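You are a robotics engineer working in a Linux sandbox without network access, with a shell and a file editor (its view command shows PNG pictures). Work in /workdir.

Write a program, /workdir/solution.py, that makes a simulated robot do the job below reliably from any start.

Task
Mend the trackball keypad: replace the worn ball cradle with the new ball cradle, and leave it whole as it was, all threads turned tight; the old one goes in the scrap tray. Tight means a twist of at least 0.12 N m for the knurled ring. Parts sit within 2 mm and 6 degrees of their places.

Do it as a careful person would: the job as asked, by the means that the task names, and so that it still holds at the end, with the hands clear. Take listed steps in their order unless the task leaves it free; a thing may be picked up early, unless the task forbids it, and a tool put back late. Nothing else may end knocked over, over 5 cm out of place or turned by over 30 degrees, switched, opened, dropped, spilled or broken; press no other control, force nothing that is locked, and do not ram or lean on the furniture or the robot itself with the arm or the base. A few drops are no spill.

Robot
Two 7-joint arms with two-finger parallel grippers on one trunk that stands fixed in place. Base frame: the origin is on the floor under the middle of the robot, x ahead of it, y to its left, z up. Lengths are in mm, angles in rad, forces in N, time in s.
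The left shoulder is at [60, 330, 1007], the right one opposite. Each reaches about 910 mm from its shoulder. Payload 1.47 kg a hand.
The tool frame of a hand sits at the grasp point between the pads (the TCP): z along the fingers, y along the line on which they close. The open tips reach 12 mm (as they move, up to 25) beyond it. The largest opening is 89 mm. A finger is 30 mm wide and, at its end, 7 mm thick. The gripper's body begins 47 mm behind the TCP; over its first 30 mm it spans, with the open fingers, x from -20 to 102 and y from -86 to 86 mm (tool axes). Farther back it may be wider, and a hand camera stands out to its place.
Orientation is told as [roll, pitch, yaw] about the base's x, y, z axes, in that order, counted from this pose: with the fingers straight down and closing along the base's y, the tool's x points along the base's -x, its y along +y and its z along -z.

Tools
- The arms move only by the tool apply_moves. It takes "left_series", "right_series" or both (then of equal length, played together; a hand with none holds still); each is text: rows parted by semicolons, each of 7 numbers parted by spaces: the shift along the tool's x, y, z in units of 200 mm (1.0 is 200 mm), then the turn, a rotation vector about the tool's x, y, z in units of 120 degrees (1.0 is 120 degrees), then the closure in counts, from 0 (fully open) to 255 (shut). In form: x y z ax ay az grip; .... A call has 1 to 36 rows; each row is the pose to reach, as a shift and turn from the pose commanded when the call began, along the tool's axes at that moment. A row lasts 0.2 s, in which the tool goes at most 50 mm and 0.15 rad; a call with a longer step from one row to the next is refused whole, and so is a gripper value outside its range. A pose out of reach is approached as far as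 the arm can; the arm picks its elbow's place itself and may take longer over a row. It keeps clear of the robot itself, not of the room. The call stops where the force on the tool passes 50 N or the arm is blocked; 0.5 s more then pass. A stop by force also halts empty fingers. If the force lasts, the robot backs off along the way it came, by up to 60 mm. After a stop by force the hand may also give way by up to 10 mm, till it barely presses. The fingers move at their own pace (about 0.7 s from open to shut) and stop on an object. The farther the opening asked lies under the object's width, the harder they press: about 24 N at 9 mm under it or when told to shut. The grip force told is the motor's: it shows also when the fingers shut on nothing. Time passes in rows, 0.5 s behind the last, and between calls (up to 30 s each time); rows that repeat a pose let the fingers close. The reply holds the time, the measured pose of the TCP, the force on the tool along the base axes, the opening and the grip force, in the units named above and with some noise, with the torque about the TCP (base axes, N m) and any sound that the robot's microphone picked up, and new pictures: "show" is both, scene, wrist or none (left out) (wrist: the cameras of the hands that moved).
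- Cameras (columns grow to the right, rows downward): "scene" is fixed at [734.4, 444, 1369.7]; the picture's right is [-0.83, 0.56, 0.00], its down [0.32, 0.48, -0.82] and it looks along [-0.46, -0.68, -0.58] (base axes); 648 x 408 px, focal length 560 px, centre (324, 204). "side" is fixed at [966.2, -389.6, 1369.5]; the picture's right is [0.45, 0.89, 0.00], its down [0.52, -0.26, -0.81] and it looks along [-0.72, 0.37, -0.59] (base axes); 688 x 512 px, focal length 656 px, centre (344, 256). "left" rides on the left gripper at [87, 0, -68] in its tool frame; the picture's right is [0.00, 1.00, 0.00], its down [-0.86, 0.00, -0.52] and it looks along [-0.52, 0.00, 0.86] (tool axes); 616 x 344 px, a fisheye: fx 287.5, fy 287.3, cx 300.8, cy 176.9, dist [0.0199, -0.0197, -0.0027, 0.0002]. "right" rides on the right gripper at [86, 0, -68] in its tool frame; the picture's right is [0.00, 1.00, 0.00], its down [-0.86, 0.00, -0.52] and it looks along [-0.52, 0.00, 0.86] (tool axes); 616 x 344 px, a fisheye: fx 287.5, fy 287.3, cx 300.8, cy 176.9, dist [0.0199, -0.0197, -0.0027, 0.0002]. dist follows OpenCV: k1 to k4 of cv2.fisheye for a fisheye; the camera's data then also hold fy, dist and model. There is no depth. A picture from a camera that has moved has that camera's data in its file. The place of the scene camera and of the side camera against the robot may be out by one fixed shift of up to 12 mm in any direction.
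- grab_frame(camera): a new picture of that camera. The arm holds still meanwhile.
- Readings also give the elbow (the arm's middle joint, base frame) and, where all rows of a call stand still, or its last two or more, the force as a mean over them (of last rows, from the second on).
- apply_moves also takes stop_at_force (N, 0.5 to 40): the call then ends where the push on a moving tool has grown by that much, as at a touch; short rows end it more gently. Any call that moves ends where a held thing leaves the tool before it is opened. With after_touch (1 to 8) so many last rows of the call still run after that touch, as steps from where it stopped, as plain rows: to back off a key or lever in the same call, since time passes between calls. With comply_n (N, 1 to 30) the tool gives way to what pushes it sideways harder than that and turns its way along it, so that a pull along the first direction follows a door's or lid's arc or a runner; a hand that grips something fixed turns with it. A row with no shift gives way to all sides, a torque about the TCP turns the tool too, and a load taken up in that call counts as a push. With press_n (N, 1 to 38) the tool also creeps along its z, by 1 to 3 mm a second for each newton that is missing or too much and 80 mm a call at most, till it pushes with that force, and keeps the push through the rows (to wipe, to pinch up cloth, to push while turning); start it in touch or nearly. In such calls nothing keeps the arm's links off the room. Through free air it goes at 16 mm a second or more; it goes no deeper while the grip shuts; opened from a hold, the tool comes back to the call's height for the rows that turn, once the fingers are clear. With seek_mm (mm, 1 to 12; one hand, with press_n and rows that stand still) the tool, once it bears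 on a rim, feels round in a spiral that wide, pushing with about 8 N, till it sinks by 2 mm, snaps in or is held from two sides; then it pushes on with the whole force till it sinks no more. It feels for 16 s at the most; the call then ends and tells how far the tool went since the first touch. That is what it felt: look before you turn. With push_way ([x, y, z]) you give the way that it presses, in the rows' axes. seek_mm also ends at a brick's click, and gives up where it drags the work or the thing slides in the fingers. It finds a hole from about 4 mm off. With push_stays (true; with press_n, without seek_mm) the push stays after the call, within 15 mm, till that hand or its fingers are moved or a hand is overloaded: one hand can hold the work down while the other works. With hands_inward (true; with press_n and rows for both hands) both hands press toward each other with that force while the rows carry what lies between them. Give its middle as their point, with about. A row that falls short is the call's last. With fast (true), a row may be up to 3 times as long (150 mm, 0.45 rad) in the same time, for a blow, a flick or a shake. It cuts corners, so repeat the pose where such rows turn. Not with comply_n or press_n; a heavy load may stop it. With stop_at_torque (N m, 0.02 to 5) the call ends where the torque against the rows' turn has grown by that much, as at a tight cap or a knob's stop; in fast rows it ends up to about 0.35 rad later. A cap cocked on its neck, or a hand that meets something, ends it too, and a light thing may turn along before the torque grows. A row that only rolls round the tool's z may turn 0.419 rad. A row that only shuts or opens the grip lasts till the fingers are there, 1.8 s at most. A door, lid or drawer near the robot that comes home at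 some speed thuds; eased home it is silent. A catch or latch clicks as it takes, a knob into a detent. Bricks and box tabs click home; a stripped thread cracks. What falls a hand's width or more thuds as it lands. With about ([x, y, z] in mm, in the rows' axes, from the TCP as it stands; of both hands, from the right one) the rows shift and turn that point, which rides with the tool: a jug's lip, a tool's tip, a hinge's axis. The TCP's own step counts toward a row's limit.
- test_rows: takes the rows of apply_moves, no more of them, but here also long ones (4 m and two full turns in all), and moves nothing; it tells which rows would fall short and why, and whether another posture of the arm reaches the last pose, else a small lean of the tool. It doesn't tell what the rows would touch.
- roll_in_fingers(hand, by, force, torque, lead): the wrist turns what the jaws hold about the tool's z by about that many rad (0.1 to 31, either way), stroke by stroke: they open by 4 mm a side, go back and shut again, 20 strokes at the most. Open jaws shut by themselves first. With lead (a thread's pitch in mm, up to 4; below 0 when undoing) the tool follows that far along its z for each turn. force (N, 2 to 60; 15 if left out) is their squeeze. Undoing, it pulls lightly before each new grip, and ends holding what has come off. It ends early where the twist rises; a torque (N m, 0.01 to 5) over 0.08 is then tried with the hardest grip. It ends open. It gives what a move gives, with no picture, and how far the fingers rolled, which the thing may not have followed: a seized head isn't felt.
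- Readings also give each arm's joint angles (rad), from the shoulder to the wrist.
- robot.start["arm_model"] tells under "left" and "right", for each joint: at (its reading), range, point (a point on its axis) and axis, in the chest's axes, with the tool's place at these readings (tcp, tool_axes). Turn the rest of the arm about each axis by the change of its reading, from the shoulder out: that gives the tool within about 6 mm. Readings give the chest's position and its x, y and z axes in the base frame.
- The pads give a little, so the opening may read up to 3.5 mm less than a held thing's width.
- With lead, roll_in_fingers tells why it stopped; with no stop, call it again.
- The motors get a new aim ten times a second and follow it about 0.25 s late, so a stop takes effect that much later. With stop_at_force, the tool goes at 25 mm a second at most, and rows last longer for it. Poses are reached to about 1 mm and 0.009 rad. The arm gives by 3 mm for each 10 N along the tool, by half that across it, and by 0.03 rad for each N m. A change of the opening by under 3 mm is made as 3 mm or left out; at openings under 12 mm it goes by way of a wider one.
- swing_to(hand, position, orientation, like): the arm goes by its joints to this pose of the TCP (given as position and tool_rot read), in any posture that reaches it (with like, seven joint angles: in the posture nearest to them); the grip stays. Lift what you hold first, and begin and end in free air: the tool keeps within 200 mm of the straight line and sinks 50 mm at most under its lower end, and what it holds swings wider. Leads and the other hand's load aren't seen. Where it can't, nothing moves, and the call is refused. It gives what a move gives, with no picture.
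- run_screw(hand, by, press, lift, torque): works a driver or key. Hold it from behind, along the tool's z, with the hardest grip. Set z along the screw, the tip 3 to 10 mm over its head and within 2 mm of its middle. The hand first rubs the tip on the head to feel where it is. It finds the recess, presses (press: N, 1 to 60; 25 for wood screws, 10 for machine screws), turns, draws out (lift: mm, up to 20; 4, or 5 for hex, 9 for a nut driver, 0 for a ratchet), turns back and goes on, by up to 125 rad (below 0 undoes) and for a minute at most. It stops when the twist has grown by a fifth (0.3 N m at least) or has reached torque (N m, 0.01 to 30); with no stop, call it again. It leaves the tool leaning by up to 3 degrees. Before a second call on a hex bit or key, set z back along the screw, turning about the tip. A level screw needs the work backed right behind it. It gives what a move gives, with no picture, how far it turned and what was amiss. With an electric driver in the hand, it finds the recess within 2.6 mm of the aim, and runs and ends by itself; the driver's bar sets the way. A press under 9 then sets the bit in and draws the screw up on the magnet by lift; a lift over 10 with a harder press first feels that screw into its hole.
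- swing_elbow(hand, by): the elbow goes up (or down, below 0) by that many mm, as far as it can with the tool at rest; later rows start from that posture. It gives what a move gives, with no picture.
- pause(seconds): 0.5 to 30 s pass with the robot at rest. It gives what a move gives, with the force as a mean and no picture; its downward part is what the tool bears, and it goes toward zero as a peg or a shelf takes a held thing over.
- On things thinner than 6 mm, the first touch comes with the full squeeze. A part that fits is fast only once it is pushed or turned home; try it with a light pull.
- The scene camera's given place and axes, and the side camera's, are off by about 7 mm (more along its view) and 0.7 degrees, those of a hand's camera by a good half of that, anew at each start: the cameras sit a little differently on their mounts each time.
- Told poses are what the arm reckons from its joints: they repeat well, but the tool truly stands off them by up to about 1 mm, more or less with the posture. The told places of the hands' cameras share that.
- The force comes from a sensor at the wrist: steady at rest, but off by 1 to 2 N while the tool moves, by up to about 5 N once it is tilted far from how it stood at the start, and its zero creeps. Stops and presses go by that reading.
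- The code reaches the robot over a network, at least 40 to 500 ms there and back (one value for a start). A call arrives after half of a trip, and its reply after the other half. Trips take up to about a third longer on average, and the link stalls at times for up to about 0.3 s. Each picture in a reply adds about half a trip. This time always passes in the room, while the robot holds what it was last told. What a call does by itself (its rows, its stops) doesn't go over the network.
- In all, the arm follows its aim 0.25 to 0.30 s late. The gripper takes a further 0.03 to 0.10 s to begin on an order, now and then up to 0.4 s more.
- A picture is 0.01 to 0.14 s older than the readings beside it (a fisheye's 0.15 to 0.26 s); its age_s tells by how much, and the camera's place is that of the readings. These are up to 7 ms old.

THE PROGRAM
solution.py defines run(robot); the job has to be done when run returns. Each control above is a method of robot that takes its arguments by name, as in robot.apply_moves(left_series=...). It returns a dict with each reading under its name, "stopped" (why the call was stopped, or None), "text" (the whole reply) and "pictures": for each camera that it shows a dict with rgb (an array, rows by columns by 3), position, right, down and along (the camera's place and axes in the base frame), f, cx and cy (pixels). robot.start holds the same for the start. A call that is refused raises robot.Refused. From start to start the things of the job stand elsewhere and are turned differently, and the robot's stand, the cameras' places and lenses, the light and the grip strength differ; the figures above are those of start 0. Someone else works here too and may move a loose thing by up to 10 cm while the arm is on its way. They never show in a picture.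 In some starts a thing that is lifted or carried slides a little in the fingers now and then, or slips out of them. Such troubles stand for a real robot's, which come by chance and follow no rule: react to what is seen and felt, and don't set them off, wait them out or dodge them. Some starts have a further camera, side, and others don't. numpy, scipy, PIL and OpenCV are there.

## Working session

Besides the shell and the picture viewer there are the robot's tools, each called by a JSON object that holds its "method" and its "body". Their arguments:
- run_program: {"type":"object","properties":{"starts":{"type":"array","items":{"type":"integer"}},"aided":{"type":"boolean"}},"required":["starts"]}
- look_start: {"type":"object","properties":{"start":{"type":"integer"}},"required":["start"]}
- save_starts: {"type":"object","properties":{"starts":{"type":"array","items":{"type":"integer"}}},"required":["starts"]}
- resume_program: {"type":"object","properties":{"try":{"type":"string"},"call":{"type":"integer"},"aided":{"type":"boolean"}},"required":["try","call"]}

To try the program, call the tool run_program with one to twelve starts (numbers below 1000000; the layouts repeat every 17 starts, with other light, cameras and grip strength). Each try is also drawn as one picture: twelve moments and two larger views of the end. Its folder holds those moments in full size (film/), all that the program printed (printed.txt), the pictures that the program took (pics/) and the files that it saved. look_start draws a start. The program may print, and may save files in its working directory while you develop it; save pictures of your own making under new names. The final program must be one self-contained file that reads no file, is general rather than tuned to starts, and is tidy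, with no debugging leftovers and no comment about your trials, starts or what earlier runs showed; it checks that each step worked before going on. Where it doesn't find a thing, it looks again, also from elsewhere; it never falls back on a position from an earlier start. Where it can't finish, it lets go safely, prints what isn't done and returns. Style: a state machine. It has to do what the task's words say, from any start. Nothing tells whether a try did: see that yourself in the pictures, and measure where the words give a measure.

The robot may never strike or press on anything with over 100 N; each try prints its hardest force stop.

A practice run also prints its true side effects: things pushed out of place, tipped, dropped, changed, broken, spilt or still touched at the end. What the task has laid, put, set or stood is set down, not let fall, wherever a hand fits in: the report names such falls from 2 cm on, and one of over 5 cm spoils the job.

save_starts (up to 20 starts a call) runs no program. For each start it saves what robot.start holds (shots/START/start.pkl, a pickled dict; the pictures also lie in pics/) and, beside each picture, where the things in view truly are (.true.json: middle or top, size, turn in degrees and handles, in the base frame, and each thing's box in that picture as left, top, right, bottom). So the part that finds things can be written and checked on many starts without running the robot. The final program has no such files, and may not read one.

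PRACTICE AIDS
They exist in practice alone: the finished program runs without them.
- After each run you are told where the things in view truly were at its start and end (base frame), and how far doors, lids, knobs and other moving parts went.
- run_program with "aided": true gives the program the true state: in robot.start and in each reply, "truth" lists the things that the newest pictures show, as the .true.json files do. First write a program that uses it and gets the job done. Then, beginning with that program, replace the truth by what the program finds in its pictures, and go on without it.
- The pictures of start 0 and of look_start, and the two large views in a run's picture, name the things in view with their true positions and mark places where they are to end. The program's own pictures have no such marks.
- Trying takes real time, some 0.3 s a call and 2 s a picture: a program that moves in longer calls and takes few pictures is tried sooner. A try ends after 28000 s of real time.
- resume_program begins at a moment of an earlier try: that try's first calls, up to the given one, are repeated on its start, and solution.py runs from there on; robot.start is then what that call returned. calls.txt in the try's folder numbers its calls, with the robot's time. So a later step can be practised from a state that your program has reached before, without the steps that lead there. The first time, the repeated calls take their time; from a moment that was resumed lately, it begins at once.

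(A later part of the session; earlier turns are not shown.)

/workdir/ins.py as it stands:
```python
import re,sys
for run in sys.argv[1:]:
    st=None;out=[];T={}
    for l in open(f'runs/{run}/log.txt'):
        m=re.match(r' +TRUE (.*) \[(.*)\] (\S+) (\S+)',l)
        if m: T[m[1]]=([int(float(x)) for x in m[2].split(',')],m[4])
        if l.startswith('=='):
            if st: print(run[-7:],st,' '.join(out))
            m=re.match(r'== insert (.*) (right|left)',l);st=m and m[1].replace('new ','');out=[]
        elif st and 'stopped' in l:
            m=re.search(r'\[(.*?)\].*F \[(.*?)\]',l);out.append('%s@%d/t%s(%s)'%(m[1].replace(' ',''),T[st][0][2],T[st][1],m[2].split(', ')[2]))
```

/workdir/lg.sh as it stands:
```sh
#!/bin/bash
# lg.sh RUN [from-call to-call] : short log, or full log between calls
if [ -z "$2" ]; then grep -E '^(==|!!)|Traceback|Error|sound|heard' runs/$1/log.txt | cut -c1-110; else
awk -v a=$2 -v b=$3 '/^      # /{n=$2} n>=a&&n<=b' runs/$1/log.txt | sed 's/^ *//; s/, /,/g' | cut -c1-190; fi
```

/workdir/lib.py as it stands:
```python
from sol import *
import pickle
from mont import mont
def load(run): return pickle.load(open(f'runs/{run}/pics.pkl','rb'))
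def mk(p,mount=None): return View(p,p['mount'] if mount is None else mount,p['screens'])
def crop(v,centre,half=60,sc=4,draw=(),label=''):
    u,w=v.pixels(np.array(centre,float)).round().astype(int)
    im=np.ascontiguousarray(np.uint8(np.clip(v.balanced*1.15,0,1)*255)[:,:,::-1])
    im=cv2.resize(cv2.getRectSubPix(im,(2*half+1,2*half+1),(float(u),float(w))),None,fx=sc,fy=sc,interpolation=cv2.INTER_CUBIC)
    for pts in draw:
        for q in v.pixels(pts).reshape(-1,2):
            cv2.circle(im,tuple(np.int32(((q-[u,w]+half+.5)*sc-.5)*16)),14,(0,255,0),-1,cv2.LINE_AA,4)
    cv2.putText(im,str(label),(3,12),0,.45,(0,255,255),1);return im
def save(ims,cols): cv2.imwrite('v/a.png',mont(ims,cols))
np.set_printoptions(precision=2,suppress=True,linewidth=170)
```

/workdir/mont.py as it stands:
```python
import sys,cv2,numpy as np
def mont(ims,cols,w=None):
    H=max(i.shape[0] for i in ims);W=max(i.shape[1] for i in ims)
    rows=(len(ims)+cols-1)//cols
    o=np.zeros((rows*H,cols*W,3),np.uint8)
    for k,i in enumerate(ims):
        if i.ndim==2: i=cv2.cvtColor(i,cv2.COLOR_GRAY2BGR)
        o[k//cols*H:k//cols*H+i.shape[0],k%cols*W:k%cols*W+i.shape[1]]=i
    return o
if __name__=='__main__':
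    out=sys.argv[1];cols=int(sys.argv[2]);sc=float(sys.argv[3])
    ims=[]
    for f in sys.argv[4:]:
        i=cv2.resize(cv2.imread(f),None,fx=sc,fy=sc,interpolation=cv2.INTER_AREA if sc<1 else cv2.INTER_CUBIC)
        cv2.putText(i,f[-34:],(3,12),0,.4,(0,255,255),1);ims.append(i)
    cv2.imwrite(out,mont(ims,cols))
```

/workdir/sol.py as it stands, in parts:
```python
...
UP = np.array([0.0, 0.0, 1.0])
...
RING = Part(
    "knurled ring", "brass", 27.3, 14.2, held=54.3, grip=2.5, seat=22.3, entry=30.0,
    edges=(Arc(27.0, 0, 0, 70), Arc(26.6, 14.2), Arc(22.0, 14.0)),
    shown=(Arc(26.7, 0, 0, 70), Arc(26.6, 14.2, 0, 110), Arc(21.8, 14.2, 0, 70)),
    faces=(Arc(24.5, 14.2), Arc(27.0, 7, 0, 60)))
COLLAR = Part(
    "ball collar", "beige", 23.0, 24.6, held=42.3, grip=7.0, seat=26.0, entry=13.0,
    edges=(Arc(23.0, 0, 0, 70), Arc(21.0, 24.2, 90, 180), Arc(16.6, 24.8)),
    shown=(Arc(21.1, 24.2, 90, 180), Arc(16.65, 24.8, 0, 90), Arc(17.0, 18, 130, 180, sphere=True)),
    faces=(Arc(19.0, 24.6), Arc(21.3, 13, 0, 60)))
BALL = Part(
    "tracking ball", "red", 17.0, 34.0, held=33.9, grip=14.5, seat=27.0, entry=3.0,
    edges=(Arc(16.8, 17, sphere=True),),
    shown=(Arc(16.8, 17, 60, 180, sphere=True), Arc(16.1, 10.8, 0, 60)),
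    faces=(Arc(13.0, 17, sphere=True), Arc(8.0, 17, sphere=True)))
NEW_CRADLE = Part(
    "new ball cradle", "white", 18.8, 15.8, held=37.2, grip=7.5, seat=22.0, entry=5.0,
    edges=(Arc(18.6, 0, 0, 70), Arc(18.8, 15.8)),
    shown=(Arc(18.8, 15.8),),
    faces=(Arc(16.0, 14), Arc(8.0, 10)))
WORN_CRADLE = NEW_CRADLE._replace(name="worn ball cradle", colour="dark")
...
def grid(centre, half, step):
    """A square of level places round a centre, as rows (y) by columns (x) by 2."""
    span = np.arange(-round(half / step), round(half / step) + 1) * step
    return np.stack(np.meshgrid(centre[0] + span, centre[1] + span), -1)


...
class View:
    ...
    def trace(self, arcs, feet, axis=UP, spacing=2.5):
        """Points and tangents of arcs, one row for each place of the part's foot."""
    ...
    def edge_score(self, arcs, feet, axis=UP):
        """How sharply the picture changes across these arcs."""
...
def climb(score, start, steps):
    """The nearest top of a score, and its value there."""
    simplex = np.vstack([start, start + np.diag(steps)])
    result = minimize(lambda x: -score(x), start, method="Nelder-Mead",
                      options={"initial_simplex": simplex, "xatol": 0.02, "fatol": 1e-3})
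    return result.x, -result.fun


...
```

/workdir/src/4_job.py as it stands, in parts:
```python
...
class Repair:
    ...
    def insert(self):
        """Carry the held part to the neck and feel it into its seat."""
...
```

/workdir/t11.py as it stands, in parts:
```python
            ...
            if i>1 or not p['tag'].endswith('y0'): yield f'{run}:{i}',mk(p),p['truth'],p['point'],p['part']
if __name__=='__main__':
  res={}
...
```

{"method": "run_program", "body": {"starts": [0,4,14], "aided": true}}

```text
start 0: the program ran to its end; ended at 551 s after 260 calls; force stops 0; side effects: none; picture: runs/012_start0/film.png
truly, at the start (base frame, mm): trackball keypad middle [493.0, -129.0, 814.0], turned -102.0 degrees; ball cradle middle [619.0, -103.0, 808.0], turned -157.0 degrees; tracking ball middle [468.0, -185.0, 844.0], turned -102.0 degrees; ball collar middle [468.0, -185.0, 838.0], turned -102.0 degrees; knurled ring middle [468.0, -185.0, 825.0], turned -102.0 degrees; scrap tray inside top [485.0, 55.0, 804.0], turned -90.0 degrees; scrap tray middle [485.0, 55.0, 809.0], turned -90.0 degrees; electric screwdriver middle [545.0, 157.0, 808.0], turned -10.0 degrees; water jug middle [550.0, 340.0, 884.0], turned 90.0 degrees; switch opener lever middle [751.0, -140.0, 1016.0], turned to 60.0 degrees (shut 60.0, open 0.0); parts dish middle [580.0, -295.0, 809.0], turned -90.0 degrees; dummy spring middle [485.0, -495.0, 814.0], turned -90.0 degrees; rechargeable battery middle [770.0, 107.0, 811.0], turned -90.0 degrees; rechargeable battery middle [772.0, 70.0, 811.0], turned -91.0 degrees; battery tray middle [770.0, 70.0, 810.0], turned -90.0 degrees; rechargeable battery middle [770.0, 34.0, 811.0], turned -90.0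 degrees
truly, at the end (base frame, mm): trackball keypad middle [493.0, -130.0, 814.0], turned -102.0 degrees; ball cradle middle [469.0, -186.0, 830.0], turned 136.0 degrees; tracking ball middle [469.0, -186.0, 844.0], turned -104.0 degrees; ball collar middle [469.0, -187.0, 838.0], turned -102.0 degrees; knurled ring middle [469.0, -186.0, 825.0], turned 101.0 degrees; worn ball cradle middle [480.0, 56.0, 812.0], turned -107.0 degrees; scrap tray inside top [485.0, 55.0, 804.0], turned -90.0 degrees; dummy spring middle [485.0, -495.0, 814.0], turned -90.0 degrees; giant switch housing middle [485.0, -575.0, 812.0], turned -87.0 degrees; water jug middle [550.0, 340.0, 884.0], turned 90.0 degrees; contact leaf middle [585.0, -531.0, 819.0], turned -90.0 degrees; light module middle [585.0, -581.0, 819.0], turned -90.0 degrees; slotted holder middle [585.0, -555.0, 806.0], turned -90.0 degrees; lamp plinth middle [540.0, -690.0, 810.0], turned -90.0 degrees
truly, parts that move: switch opener lever turns from 60 (shut) to 0 (open) degrees: 60 at the start, 60 to 60 on the way, 60 at the end
The ring is tight at 0.21 N m.
The keypad is mended, and the worn cradle is in the scrap tray.

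start 4: the program ran to its end; ended at 509 s after 251 calls; force stops 0; side effects: none; picture: runs/012_start4/film.png
truly, at the start (base frame, mm): trackball keypad middle [603.0, -53.0, 814.0], turned -85.0 degrees; ball cradle middle [503.0, -145.0, 808.0], turned 13.0 degrees; tracking ball middle [597.0, -114.0, 844.0], turned -85.0 degrees; ball collar middle [597.0, -114.0, 838.0], turned -85.0 degrees; knurled ring middle [597.0, -114.0, 825.0], turned -85.0 degrees; scrap tray inside top [535.0, 105.0, 804.0], turned -90.0 degrees; scrap tray middle [535.0, 105.0, 809.0], turned -90.0 degrees; electric screwdriver middle [595.0, 207.0, 808.0], turned -10.0 degrees; dummy spring middle [535.0, -445.0, 814.0], turned -90.0 degrees; parts dish middle [630.0, -245.0, 809.0], turned -90.0 degrees; water jug middle [600.0, 390.0, 884.0], turned 90.0 degrees; giant switch housing middle [535.0, -525.0, 812.0], turned -87.0 degrees; contact leaf middle [635.0, -481.0, 819.0], turned -90.0 degrees
truly, at the end (base frame, mm): trackball keypad middle [603.0, -54.0, 814.0], turned -85.0 degrees; ball cradle middle [597.0, -115.0, 830.0], turned 30.0 degrees; tracking ball middle [597.0, -115.0, 844.0], turned -84.0 degrees; ball collar middle [597.0, -115.0, 838.0], turned -93.0 degrees; knurled ring middle [597.0, -115.0, 825.0], turned -26.0 degrees; worn ball cradle middle [536.0, 104.0, 812.0], turned -101.0 degrees; scrap tray inside top [535.0, 105.0, 804.0], turned -90.0 degrees; dummy spring middle [535.0, -445.0, 814.0], turned -90.0 degrees; giant switch housing middle [535.0, -525.0, 812.0], turned -87.0 degrees; water jug middle [600.0, 390.0, 884.0], turned 90.0 degrees; contact leaf middle [635.0, -481.0, 819.0], turned -90.0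 degrees
truly, parts that move: switch opener lever turns from 60 (shut) to 0 (open) degrees: 60 at the start, 60 to 60 on the way, 60 at the end
insert: the ball collar has tilted in the fingers
The ring is tight at 0.22 N m.
The keypad is mended, and the worn cradle is in the scrap tray.

start 14: the program ran to its end; ended at 91 s after 36 calls; force stops 0; side effects: none; picture: runs/012_start14/film.png
truly, at the start (base frame, mm): trackball keypad middle [696.0, 68.0, 814.0], turned -88.0 degrees; ball cradle middle [599.0, -18.0, 808.0], turned -90.0 degrees; tracking ball middle [686.0, 8.0, 844.0], turned -88.0 degrees; ball collar middle [686.0, 8.0, 838.0], turned -88.0 degrees; knurled ring middle [686.0, 8.0, 825.0], turned -88.0 degrees; scrap tray inside top [585.0, 205.0, 804.0], turned -90.0 degrees; scrap tray middle [585.0, 205.0, 809.0], turned -90.0 degrees; dummy spring middle [585.0, -345.0, 814.0], turned -90.0 degrees; parts dish middle [680.0, -145.0, 809.0], turned -90.0 degrees
truly, at the end (base frame, mm): trackball keypad middle [696.0, 68.0, 814.0], turned -88.0 degrees; ball cradle middle [599.0, -18.0, 808.0], turned -90.0 degrees; tracking ball middle [686.0, 8.0, 844.0], turned -88.0 degrees; ball collar middle [686.0, 8.0, 838.0], turned -88.0 degrees; knurled ring middle [686.0, 8.0, 825.0], turned -88.0 degrees; scrap tray inside top [585.0, 205.0, 804.0], turned -90.0 degrees; giant switch housing middle [585.0, -425.0, 812.0], turned -87.0 degrees; water jug middle [650.0, 490.0, 884.0], turned 90.0 degrees; dummy spring middle [585.0, -345.0, 814.0], turned -90.0 degrees
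truly, parts that move: switch opener lever turns from 60 (shut) to 0 (open) degrees: 60 at the start, 60 to 60 on the way, 60 at the end
unscrew: the ring lies out of reach
unscrew: the ring lies out of reach
unscrew: the ring lies out of reach
unscrew: the ring lies out of reach
unscrew: the ring lies out of reach
unscrew: the ring lies out of reach
unscrew: the ring lies out of reach
unscrew: the ring lies out of reach
Not done: the knurled ring to a free spot on the bench.
Not done: the ball collar to a free spot on the bench.
Not done: the tracking ball to parts dish.
Not done: the worn ball cradle to scrap tray.
Not done: the new ball cradle to the keypad's neck.
Not done: the tracking ball to the keypad's neck.
Not done: the ball collar to the keypad's neck.
Not done: the knurled ring to the keypad's neck.
Not done: tightening the ring.
```

```bash
cd /workdir && for r in 012_start0 012_start4; do grep -E 'INHAND|!!' runs/$r/log.txt; done; python3 ins.py 012_start0 012_start4; ./lg.sh 012_start4 14 40 | cut -c1-120
```

```text
   INHAND knurled ring [-1.21, 0.93, -0.0] pitch 0.0
   INHAND ball collar [0.44, 0.34, 0.0] pitch 0.0
   INHAND tracking ball [0.48, 0.22, 0.0] pitch 0.0
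   INHAND worn ball cradle [-1.36, -0.05, 1.49] pitch 1.6
   INHAND new ball cradle [0.37, 0.18, 0.0] pitch 0.0
   INHAND tracking ball [-0.4, -0.16, 3.93] pitch -0.0
   INHAND ball collar [-0.06, 0.3, 0.0] pitch 0.0
   INHAND knurled ring [0.53, -0.26, 0.0] pitch 0.0
   INHAND knurled ring [0.26, 1.34, 0.0] pitch 0.0
   INHAND ball collar [0.37, 0.66, 0.0] pitch 0.0
   INHAND tracking ball [0.41, 0.17, 0.0] pitch 0.0
   INHAND worn ball cradle [-0.33, -0.28, 1.34] pitch 2.0
   INHAND new ball cradle [-0.7, 0.1, 1.64] pitch 2.1
   INHAND tracking ball [0.79, 0.08, 0.0] pitch 0.0
   INHAND ball collar [-1.51, 3.58, -4.31] pitch -5.8
!! TROUBLE the ball collar has tilted in the fingers call 156
   INHAND ball collar [-0.62, 0.5, 0.0] pitch 0.0
   INHAND ball collar [-0.07, -0.62, 0.0] pitch 0.0
   INHAND knurled ring [0.15, -1.08, -0.0] pitch 0.0
_start0 ball cradle 468.3,-185.4,854.4@830/t0(0.5)
_start0 tracking ball 468.0,-184.9,871.0@845/t1(0.0)
_start0 ball collar 470.3,-186.2,869.6@850/t0(0.2) 470.0,-186.3,869.4@850/t0(0.4) 470.7,-185.9,869.4@850/t0(0.2) 469.3,-186.0,857.6@838/t0(0.1)
_start0 knurled ring 469.2,-186.0,847.3@829/t0(-1.1)
_start4 ball cradle 595.8,-114.0,854.0@830/t0(-0.4)
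_start4 tracking ball 597.0,-114.2,866.3@844/t1(0.1)
_start4 ball collar 
_start4 ball collar 596.5,-114.2,856.7@838/t0(0.3)
_start4 knurled ring 596.3,-114.3,846.7@829/t0(-0.8)
# 14 r [597.5,-109.2,898.6] [0.0,0.0,-1.155] F [-0.1,-0.2,0.0] Tz 0.0 w 65.6  
pic 8
# 15 r [567.5,-108.7,992.6] [0.002,0.002,-1.14] F [0.1,0.0,-0.3] Tz -0.01 w 65.6  
pic 9
# 16 r [567.5,-49.1,992.9] [0.0,0.004,0.257] F [-0.1,-0.2,0.0] Tz 0.0 w 65.6  
pic 10
# 17 r [567.4,-169.4,992.5] [-0.002,0.005,0.059] F [0.0,-0.1,-0.2] Tz 0.0 w 65.6  
pic 11
# 18 r [597.4,-108.9,923.7] [0.0,0.003,0.138] F [-0.1,0.0,-0.1] Tz 0.0 w 66.0  
pic 12
calibrate .. .. [597.36,-108.95,799.93] -> ([-0.76,0.5,-8.11,-0.0,-0.0,-0.01] [596.68,-112.33,799.93] 0.22)
# 19 r [526.7,-112.3,1033.1] [-0.001,0.002,0.187] F [0.1,0.0,0.1] Tz 0.0 w 65.6  
pic 13
# 20 r [596.7,-112.2,898.6] [-0.003,-0.005,0.136] F [-0.1,-0.2,-0.2] Tz 0.0 w 65.6  
pic 14
find_plate keypad [606.2,-48.4,4.76] 120 799.93 -> [607.7,-49.9,4.78]
fit_stack (worn ball cradle tracking ball ball collar knurled ring) [599.91,-110.59,799.93] -> ([596.18,-112.44,799.93] 
# 21 r [596.7,-112.2,898.8] [-0.003,-0.005,0.136] F [-0.2,-0.1,-0.1] Tz 0.0 w 65.6  
# 22 r [596.7,-112.0,846.7] [-0.003,-0.005,0.136] F [0.0,-0.1,-0.1] Tz 0.0 w 65.6  
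# 23 r [596.2,-112.6,846.8] [0.0,-0.001,-1.166] F [-0.2,-0.2,-0.2] Tz 0.0 w 66.0  
# 24 r [595.9,-112.8,847.5] [-0.002,0.001,-1.166] F [-0.9,-0.4,1.6] Tz -0.01 w 54.8  
neck [595.63,-112.67,799.93]
TRUE knurled ring [597.0,-114.0,825.0] -62.0 0
# 25 r [595.6,-113.0,847.6] [-0.002,0.001,-0.768] F [0.1,-0.1,-0.1] Tz -0.05 w 54.8  
neck [595.42,-112.89,799.93]
# 26 r [595.5,-113.0,847.2] [-0.002,0.001,-0.768] F [-0.1,0.1,-0.1] Tz 0.0 w 65.2  
# 27 r [595.8,-112.7,846.7] [0.0,0.002,-1.163] F [-0.1,0.0,0.2] Tz 0.0 w 65.2  
# 28 r [596.0,-112.7,846.7] [0.0,0.002,-1.163] F [0.5,0.2,0.1] Tz -0.02 w 54.8  
neck [596.05,-112.62,799.93]
TRUE knurled ring [597.0,-114.0,826.0] 13.0 0
# 29 r [595.2,-114.0,847.0] [0.002,0.007,0.136] F [-2.3,-1.7,0.8] Tz -0.03 w 54.8  
neck [596.24,-114.02,799.93]
# 30 r [596.0,-113.0,847.5] [0.005,-0.002,0.136] F [-0.1,-0.1,0.0] Tz -0.01 w 65.2  
# 31 r [596.7,-114.8,847.5] [-0.002,0.0,-1.168] F [0.1,0.0,-0.2] Tz 0.0 w 65.2  
# 32 r [596.6,-114.7,847.6] [-0.002,0.0,-1.168] F [-0.2,0.0,0.2] Tz -0.01 w 54.0  
neck [596.23,-114.02,799.93]
TRUE knurled ring [597.0,-114.0,826.0] 88.0 0
# 33 r [597.0,-113.6,848.0] [-0.002,-0.002,0.141] F [2.3,1.6,0.0] Tz -0.03 w 54.0  
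neck [596.17,-113.57,799.93]
# 34 r [596.1,-114.2,847.9] [-0.001,-0.002,0.134] F [0.0,0.0,-0.1] Tz 0.0 w 63.6  
# 35 r [596.4,-114.4,847.1] [-0.002,0.0,-1.168] F [0.1,-0.3,0.1] Tz -0.01 w 63.6  
TRUE knurled ring [597.0,-114.0,826.0] 87.0 0
# 36 r [596.2,-113.6,847.3] [-0.004,0.0,-1.168] F [-0.3,0.0,0.2] Tz -0.03 w 54.8  
neck [596.06,-113.62,799.93]
TRUE knurled ring [597.0,-114.0,826.0] 162.0 0
# 37 r [596.1,-113.8,847.7] [-0.002,-0.001,0.136] F [0.2,0.0,-0.2] Tz 0.01 w 54.8  
neck [596.09,-113.85,799.93]
# 38 r [596.1,-113.8,847.7] [-0.002,-0.001,0.136] F [0.1,0.1,-0.2] Tz 0.0 w 65.2  
# 39 r [596.6,-114.5,846.6] [0.0,0.0,-1.164] F [-0.2,-0.1,-0.1] Tz 0.0 w 65.2  
# 40 r [596.0,-113.5,847.7] [0.002,0.002,-1.164] F [-1.5,1.8,1.9] Tz -0.01 w 54.8  
neck [596.09,-113.85,799.93]
TRUE knurled ring [597.0,-114.0,827.0] -123.0 0
```

```bash
cd /workdir && cat > t15.py <<'E'
from lib import *
import sys,re
P={p.name:p for p in (RING,COLLAR,BALL,NEW_CRADLE,WORN_CRADLE)}
pat=sys.argv[1];ims=[]
for run in sys.argv[2:]:
    for i,p in enumerate(load(run)):
        if p['part'] and re.search(pat,p['part']+p['tag']):
            v=mk(p);part=P[p['part']]
            ims.append(crop(v,p['foot']+12*UP,62,3,[v.trace(part.edges,p['foot'],spacing=5)[0]],f'{run[-8:]} {i} {p["tag"]}'))
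save(ims,4)
E
python3 t15.py 'collar|ballinsert' 012_start0 012_start4
```

```text
(no output)
```

View /workdir/v/a.png

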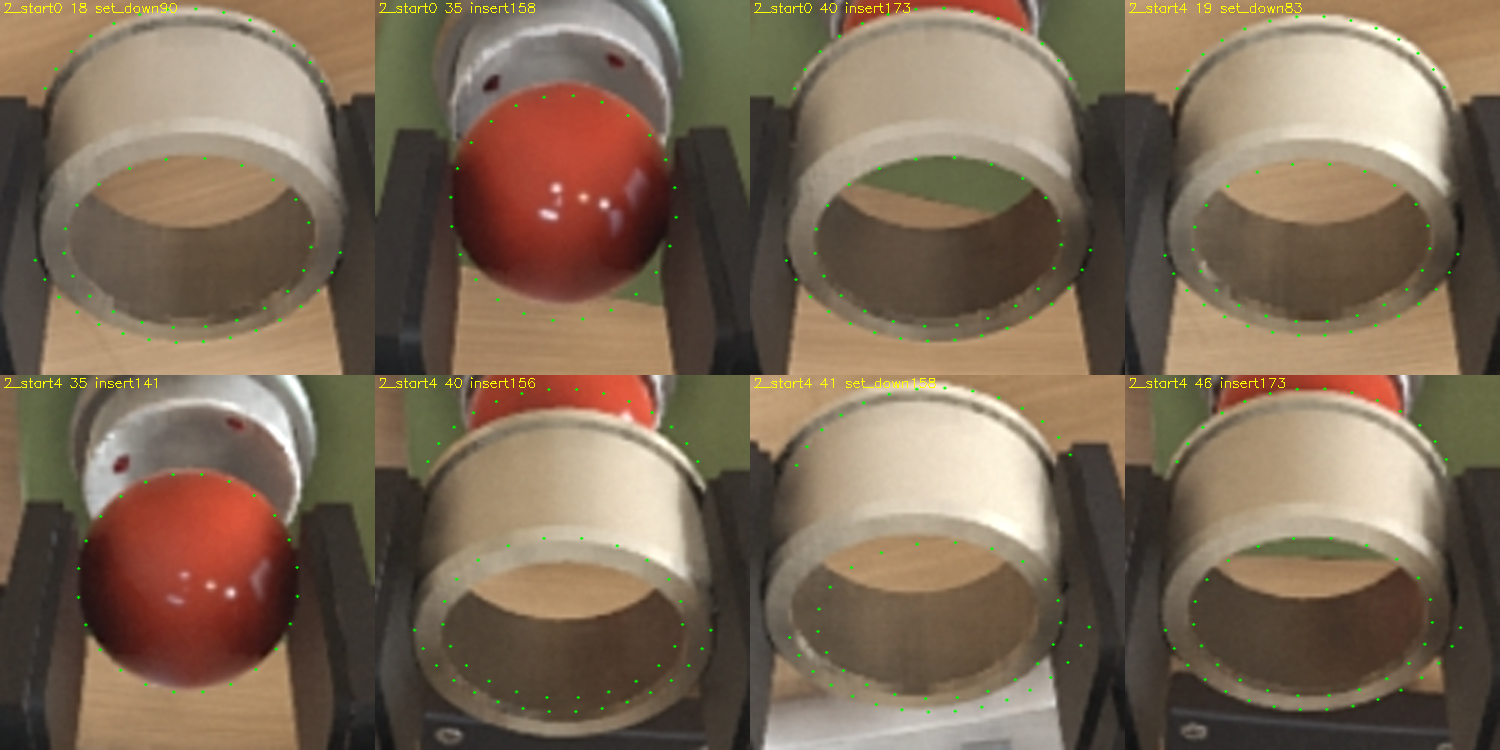

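```bash
cd /workdir && ./lg.sh 012_start4 146 164 | cut -c1-140; echo; ./lg.sh 012_start0 152 162 | cut -c1-140
```

```text
# 146 r [597.4,-114.5,899.3] [0.002,-0.002,0.138] F [-0.2,0.0,-0.4] Tz 0.0 w 43.6  
pic 36
== fetch ball collar right call 146 t 289.5
# 147 r [551.4,-329.2,873.1] [0.0,0.0,-0.246] F [-0.4,0.1,-0.4] Tz -0.01 w 65.6  
pic 37
find_part ball collar [551.64,-328.76,799.93] 130 support -> [551.38,-328.29,799.93]
choose_grip ball collar [551.38,-328.29,799.93] [596.39,-114.33,799.93] -> (0.25 0.25 0.00)
# 148 r [551.6,-329.5,899.2] [0.0,-0.002,-0.246] F [-0.1,0.1,-0.1] Tz 0.0 w 65.6  
# 149 r [596.5,-113.9,898.5] [-0.002,0.002,0.131] F [0.1,-0.1,-0.6] Tz 0.0 w 65.6  
pic 38
find_plate keypad [605.23,-53.78,4.76] 120 799.93 -> [607.23,-50.78,4.8]
fit_stack (new ball cradle tracking ball) [600.51,-111.6,799.93] -> ([596.62,-114.06,799.93] 18.00 2.09)
# 150 r [550.9,-327.8,872.8] [-0.002,-0.002,-0.246] F [0.1,0.0,-0.2] Tz 0.0 w 65.6  
pic 39
find_part ball collar [551.38,-328.29,799.93] 130 support -> [551.51,-328.37,799.93]
# 151 r [551.7,-328.6,872.9] [-0.004,-0.002,-0.246] F [-0.1,0.2,-0.3] Tz 0.0 w 55.6  
# 152 r [551.7,-328.3,830.7] [-0.004,-0.002,-0.246] F [-0.2,-0.1,-0.2] Tz 0.0 w 55.6  
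# 153 r [551.7,-328.5,830.6] [-0.004,-0.002,-0.246] F [-0.1,0.0,0.0] Tz 0.0 w 42.8  
hold ball collar [551.51,-328.37,799.93] -> None
TRUE ball collar [552.0,-329.0,818.0] -107.0 0
# 154 r [551.5,-328.5,835.8] [-0.002,-0.002,-0.246] F [-0.2,0.1,-0.4] Tz 0.0 w 42.8  
== insert ball collar right call 154 t 304.4
TRUE ball collar [552.0,-329.0,854.0] -107.0 0
# 155 r [551.5,-328.1,872.7] [-0.002,-0.002,-0.246] F [0.0,-0.1,-0.6] Tz 0.0 w 42.8  
TRUE ball collar [598.0,-114.0,884.0] -93.0 0
# 156 r [597.1,-114.0,897.6] [-0.002,0.002,0.131] F [-0.1,0.1,-0.4] Tz 0.0 w 42.0  
pic 40
sight_in_hand  -> -0.10
INHAND ball collar [-1.51,3.58,-4.31] pitch -5.8
!! TROUBLE the ball collar has tilted in the fingers call 156
== recover ball collar right call 156 t 311.6
== set_down ball collar right call 156 t 311.6
free_spot [597.81,-110.35,871.23] (.) -> [636.0,-360.0,799.93]
# 157 r [597.1,-114.1,897.8] [-0.002,0.002,0.131] F [0.0,0.1,-0.4] Tz 0.0 w 42.0  
TRUE ball collar [634.0,-364.0,854.0] -118.0 0
# 158 r [633.6,-363.1,867.8] [0.004,0.003,-0.3] F [0.0,0.1,-0.3] Tz 0.0 w 42.0  
pic 41
sight_in_hand  -> 0.00
INHAND ball collar [-0.62,0.5,0.0] pitch 0.0
# 159 r [633.5,-363.1,867.7] [0.002,0.005,-0.3] F [0.0,0.2,-0.4] Tz 0.0 w 42.0  
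TRUE ball collar [634.0,-364.0,818.0] -118.0 0
# 160 r [633.1,-363.2,831.7] [0.002,0.005,-0.3] F [0.0,0.1,-0.1] Tz 0.0 w 42.0  
TRUE ball collar [634.0,-364.0,812.0] -118.0 0
# 161 r [633.3,-363.3,826.0] [0.002,0.005,-0.3] F [-0.2,0.2,0.1] Tz 0.01 w 42.0 stopped in row 13: F 
# 162 r [633.3,-363.3,825.9] [0.002,0.005,-0.3] F [-0.2,0.1,-0.3] Tz 0.0 w 51.6  
== verify ball collar right call 162 t 326.6
# 163 r [636.3,-359.9,872.8] [0.004,0.002,-0.3] F [0.1,0.2,-0.1] Tz 0.0 w 65.6  
pic 42
find_part ball collar [636.17,-359.86,799.93] 130 support -> [632.69,-363.76,799.93]
== fetch ball collar right call 163 t 328.0
# 164 r [632.8,-364.0,872.7] [0.004,0.002,-0.309] F [-0.3,0.3,-0.1] Tz 0.0 w 65.6  
pic 43
find_part ball collar [632.69,-363.76,799.93] 130 support -> [632.72,-363.86,799.93]
choose_grip ball collar [632.72,-363.86,799.93] [596.62,-114.06,799.93] -> (0.25 0.25 0.00)

# 152 r [582.2,-295.3,883.5] [0.0,0.0,-0.185] F [-0.2,0.3,-0.2] Tz -0.01 w 66.1  
pic 34
find_part tracking ball [581.67,-295.16,804.34] 130 support -> [581.29,-294.88,804.34]
# 153 r [581.2,-294.4,883.6] [0.0,-0.002,-0.185] F [-0.2,0.3,-0.2] Tz 0.0 w 47.2  
# 154 r [581.0,-295.6,843.9] [0.0,0.0,-0.186] F [-0.2,0.4,-0.2] Tz -0.01 w 47.2  
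# 155 r [581.0,-295.5,844.1] [0.0,0.0,-0.186] F [-0.3,0.4,0.2] Tz 0.0 w 33.9  
hold tracking ball [581.29,-294.88,804.34] -> None
TRUE tracking ball [581.0,-295.0,826.0] -118.0 1
# 156 r [581.2,-295.1,848.9] [0.0,0.0,-0.185] F [-0.4,0.3,-0.5] Tz -0.02 w 33.9  
== insert tracking ball right call 156 t 340.4
TRUE tracking ball [581.0,-295.0,856.0] -118.0 1
# 157 r [581.1,-294.8,881.8] [0.0,-0.002,-0.185] F [-0.2,0.3,-0.5] Tz 0.0 w 33.2  
TRUE tracking ball [467.0,-185.0,858.0] -102.0 1
# 158 r [468.2,-185.5,884.0] [0.004,0.002,0.087] F [-0.2,0.1,-0.5] Tz -0.01 w 33.2  
pic 35
sight_in_hand  -> -0.00
INHAND tracking ball [-0.4,-0.16,3.93] pitch -0.0
TRUE tracking ball [467.0,-184.0,850.0] -102.0 1
# 159 r [467.6,-184.6,875.9] [0.002,0.002,0.087] F [-0.2,0.2,-0.3] Tz -0.02 w 33.2  
# 160 r [467.7,-184.5,876.1] [0.004,0.002,0.087] F [-0.2,0.1,-0.3] Tz 0.0 w 33.2  
TRUE ball cradle [468.0,-185.0,830.0] 137.0 1
TRUE tracking ball [468.0,-185.0,845.0] -102.0 1
# 161 r [468.0,-184.9,871.0] [0.004,0.002,0.087] F [0.3,0.0,0.0] Tz -0.01 w 33.2 stopped in row 11: F 
TRUE ball cradle [468.0,-185.0,830.0] 137.0 0
TRUE tracking ball [468.0,-185.0,844.0] -103.0 3
# 162 r [468.0,-184.9,871.0] [0.004,0.002,0.087] F [-0.1,0.4,-0.1] Tz 0.0 w 42.7  
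== verify tracking ball right call 162 t 352.8
```

```bash
cd /workdir && cat > t16.py <<'E'
from lib import *
import sys
P={p.name:p for p in (RING,COLLAR,BALL,NEW_CRADLE,WORN_CRADLE)}
def fit(v,part,foot,A):
    ax0=UP@A; mid=foot+UP*part.height/2
    def score(sh,pitch):
        axis=A@Rotation.from_rotvec([0,np.radians(pitch),0]).apply(ax0)
        return v.edge_score(part.edges,mid+sh@A.T-axis*part.height/2,axis)
    lv,ls=climb(lambda xy:score(np.r_[xy,0],0)[0],np.zeros(2),[.5,.5])
    g=grid((0,0),9,1.0).reshape(-1,2)
    sh=np.vstack([np.insert(g,1,y,axis=1) for y in(-1,0,1)])
    pit=[0.] if part is BALL else np.arange(-20.,21,5)
    sc=[score(sh,p)*(1-.005*abs(p)-.01*np.linalg.norm(sh,axis=1)) for p in pit]
    r,c=np.unravel_index(np.argmax(sc),np.shape(sc))
    fr,fs=climb(lambda x:score(x[:3],x[3]*(part is not BALL))[0],np.r_[sh[c],pit[r]],[.5,.5,.5,1.5])
    f0,s0=climb(lambda x:score(x,0)[0],sh[c],[.5,.5,.5])
    return lv,ls,fr,fs,f0,s0
if __name__=='__main__':
  rows=[]
  for run in sys.argv[1:]:
    for i,p in enumerate(load(run)):
        if p['part'] and p['tag'].startswith(('insert','set_down')):
            part=P[p['part']];v=mk(p);A=p['axes']
            lv,ls,fr,fs,f0,s0=fit(v,part,p['foot'],A)
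            t=p['truth'].get(part.name.replace('new ',''))
            d=(t[0]-(p['foot']+part.height/2*UP))@A if t else None
            rows.append('%-9s %s %2d %s lvl %5.1f %4.1f %.2f free %5.1f %4.1f %5.1f p%5.1f %.2f | p0 %5.1f %5.1f %.2f | true %s t%s'%(part.name[:9],run[:3]+run[9:],i,p['tag'][0],*lv,ls,*fr,fs,f0[0],f0[2],s0,np.round(d,0).astype(int),t[2]))
  print('\n'.join(sorted(rows)))
E
python3 t16.py 011_start0 011_start1 011_start2 011_start4 012_start0 012_start4
```

```text
ball coll 0110 18 s lvl   0.0  1.3 1.60 free  -0.9  1.2   1.1 p  0.2 1.66 | p0  -1.1   1.2 1.65 | true [0 0 0] t1
ball coll 0110 40 i lvl  -0.6  0.9 1.82 free  -1.0  0.9   0.5 p  0.4 1.84 | p0  -1.1   0.5 1.84 | true [0 0 0] t0
ball coll 0111 18 s lvl   1.2  0.3 1.63 free   0.3  0.2   0.8 p -0.8 1.65 | p0   0.7   0.5 1.64 | true [2 0 0] t0
ball coll 0111 47 i lvl   0.2 -0.1 1.89 free  -0.1 -0.1   0.3 p -0.8 1.91 | p0   0.1   0.1 1.89 | true [1 0 0] t1
ball coll 0112 22 s lvl  -0.1 -0.4 1.49 free  -1.8 -0.9   1.4 p -2.1 1.56 | p0   0.2  -0.2 1.49 | true [1 0 0] t0
ball coll 0112 48 i lvl   0.3 -0.0 1.76 free   0.6 -0.2  -0.4 p -0.1 1.77 | p0   0.7  -0.4 1.77 | true [1 0 0] t0
ball coll 0114 23 s lvl  -0.3  1.4 1.56 free  -0.6  1.4   0.3 p -0.8 1.57 | p0  -0.5   0.1 1.56 | true [ 1  0 -1] t1
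ball coll 0120 18 s lvl   0.4  0.4 1.58 free  -0.4  0.7   0.9 p -0.7 1.62 | p0  -0.2   0.7 1.61 | true [1 0 0] t0
ball coll 0120 40 i lvl   0.1  0.3 1.78 free  -0.1  0.3   0.1 p -0.7 1.79 | p0   0.1   0.0 1.78 | true [0 1 1] t0
ball coll 0124 19 s lvl   0.4  0.6 1.62 free  -0.1  0.7   0.5 p -1.0 1.64 | p0   0.1   0.3 1.62 | true [0 0 0] t1
ball coll 0124 40 i lvl  -6.9  5.0 1.12 free  -0.4  0.2  -4.3 p -0.4 1.74 | p0  -0.1  -4.6 1.74 | true [-1  0 -5] t0
ball coll 0124 41 s lvl  -0.4  1.0 1.18 free   2.3 -1.5  -2.6 p-10.6 1.43 | p0   1.3  -2.2 1.25 | true [ 1 -4  0] t0
ball coll 0124 46 i lvl  -0.0 -0.8 1.86 free  -0.6 -0.6   0.6 p -0.5 1.88 | p0  -0.4   0.3 1.87 | true [-1  0  0] t0
knurled r 0110 14 s lvl   0.1  0.9 1.72 free  -0.0  1.0   0.2 p  0.2 1.73 | p0  -0.1   0.3 1.73 | true [1 0 0] t0
knurled r 0110 44 i lvl  -0.1  0.5 1.76 free  -0.5  0.6   0.4 p -0.0 1.77 | p0  -0.5   0.4 1.77 | true [1 0 1] t0
knurled r 0110 49 i lvl  -0.8  1.0 1.78 free  -1.0  1.0   0.4 p  0.4 1.80 | p0  -1.3   0.7 1.80 | true [1 0 0] t0
knurled r 0111 14 s lvl   0.3 -0.0 1.77 free   0.1 -0.0   0.2 p -0.3 1.77 | p0   0.3   0.0 1.77 | true [1 0 1] t0
knurled r 0111 51 i lvl   0.3  0.2 1.76 free  -0.1  0.2   0.4 p -0.1 1.77 | p0  -0.1   0.4 1.77 | true [1 0 1] t0
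knurled r 0112 18 s lvl  -0.2 -0.3 1.59 free  -0.3 -0.3   0.1 p -0.3 1.59 | p0  -0.1  -0.1 1.59 | true [1 0 0] t0
knurled r 0112 56 i lvl   0.4 -0.2 1.67 free   0.3 -0.2   0.2 p  0.0 1.67 | p0   0.2   0.2 1.67 | true [2 0 0] t0
knurled r 0114 19 s lvl  -0.2  1.2 1.74 free  -0.7  1.3   0.9 p  0.3 1.78 | p0  -0.9   0.9 1.77 | true [0 0 0] t1
knurled r 0120 14 s lvl  -1.1  0.9 1.81 free  -1.3  0.9   0.2 p -0.1 1.81 | p0  -1.2   0.1 1.81 | true [0 0 0] t0
knurled r 0120 45 i lvl   0.6 -0.3 1.78 free   0.2 -0.3   0.4 p -0.4 1.78 | p0   0.4   0.2 1.78 | true [1 1 1] t0
knurled r 0124 15 s lvl   0.3  1.3 1.80 free  -0.7  1.4   1.3 p -0.2 1.85 | p0  -0.6   1.2 1.85 | true [-1  0  1] t0
knurled r 0124 51 i lvl   0.2 -1.1 1.81 free  -0.2 -1.1   0.5 p  0.0 1.83 | p0  -0.3   0.6 1.83 | true [0 0 0] t0
new ball  0110 32 i lvl   0.7  1.1 1.91 free   0.1  1.1   1.1 p  2.0 2.07 | p0  -0.6   1.7 2.01 | true [1 1 0] t0
new ball  0111 39 i lvl   0.3  0.7 1.91 free  -0.1  0.6   0.8 p  1.5 2.02 | p0  -0.8   1.4 1.97 | true [2 0 0] t0
new ball  0112 35 i lvl  -0.1 -0.1 1.78 free  -0.0 -0.0   0.1 p  1.9 1.82 | p0  -0.4   0.4 1.79 | true [2 0 0] t0
new ball  0112 40 i lvl  -0.4  0.1 1.81 free  -0.0  0.1  -0.2 p  1.6 1.85 | p0  -0.7   0.3 1.81 | true [2 0 0] t0
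new ball  0120 30 i lvl   0.3  0.2 1.95 free   0.1  0.2   0.7 p  1.9 2.06 | p0  -0.6   1.2 1.99 | true [1 1 0] t0
new ball  0124 30 i lvl  -0.1  0.3 1.82 free  -1.1  0.1   1.7 p  2.1 2.01 | p0  -1.8   2.2 1.94 | true [ 0 -1  0] t0
tracking  0110 23 s lvl  -0.5  0.8 2.06 free  -0.5  0.8  -0.0 p -0.1 2.06 | p0  -0.5   0.0 2.06 | true [ 1  0 -1] t2
tracking  0110 36 i lvl  -0.1  1.0 1.94 free  -0.8  1.0   0.8 p  4.3 1.95 | p0  -0.8   0.8 1.95 | true [0 1 0] t2
tracking  0111 22 s lvl  -0.2  0.4 2.04 free  -0.3  0.4   0.1 p  0.8 2.04 | p0  -0.3   0.1 2.04 | true [1 0 0] t0
tracking  0111 43 i lvl  -0.2  0.3 1.94 free  -0.8  0.2   0.6 p  1.2 1.95 | p0  -0.8   0.6 1.95 | true [1 0 0] t0
tracking  0112 26 s lvl  -0.8  0.2 1.98 free  -1.0  0.2   0.2 p  1.0 1.98 | p0  -1.0   0.2 1.98 | true [ 1 -1  0] t1
tracking  0112 44 i lvl   0.5 -0.2 1.75 free  -0.4 -0.2   0.9 p -0.3 1.77 | p0  -0.3   0.9 1.77 | true [1 0 0] t1
tracking  0114 27 s lvl  -0.0  0.9 2.23 free   0.4  0.9  -0.4 p  1.8 2.24 | p0   0.4  -0.4 2.24 | true [ 0  0 -2] t5
tracking  0120 21 s lvl   0.4  0.2 2.09 free  -0.1  0.2   0.5 p -0.6 2.10 | p0  -0.0   0.5 2.10 | true [1 0 0] t1
tracking  0120 35 i lvl   2.8  0.1 1.64 free  -0.4 -0.3   3.9 p -0.1 1.94 | p0  -0.5   4.0 1.94 | true [1 0 3] t1
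tracking  0124 22 s lvl   0.4  0.2 2.16 free  -0.2  0.2   0.7 p -1.1 2.17 | p0  -0.2   0.7 2.17 | true [ 0 -1 -1] t1
tracking  0124 35 i lvl   0.9  0.1 2.01 free   0.1  0.1   0.8 p  1.3 2.02 | p0   0.0   0.8 2.02 | true [0 0 1] t1
worn ball 0110 27 s lvl  -1.1  1.0 1.64 free  -1.9  0.7   1.3 p  2.2 1.82 | p0  -2.9   2.4 1.76 | true [1 0 0] t0
worn ball 0111 26 s lvl  -0.2  0.4 1.70 free  -0.9  0.1   1.0 p  1.2 1.79 | p0  -1.3   1.2 1.76 | true [1 0 0] t0
worn ball 0112 30 s lvl  -0.5  0.5 1.73 free  -0.8  0.3   0.7 p  1.9 1.81 | p0  -1.4   1.1 1.76 | true [1 0 0] t1
worn ball 0114 31 s lvl   0.5  1.5 1.73 free   0.1  1.5   0.7 p  3.0 1.97 | p0  -1.5   2.1 1.87 | true [0 0 0] t0
worn ball 0120 24 s lvl  -0.7 -0.4 1.63 free  -1.8 -0.1   1.6 p  1.8 1.77 | p0  -2.4   2.1 1.73 | true [0 0 1] t0
worn ball 0124 25 s lvl   0.4 -0.5 1.78 free  -0.6 -0.2   1.4 p  2.2 1.97 | p0  -1.5   2.2 1.91 | true [ 0 -1  0] t0
```

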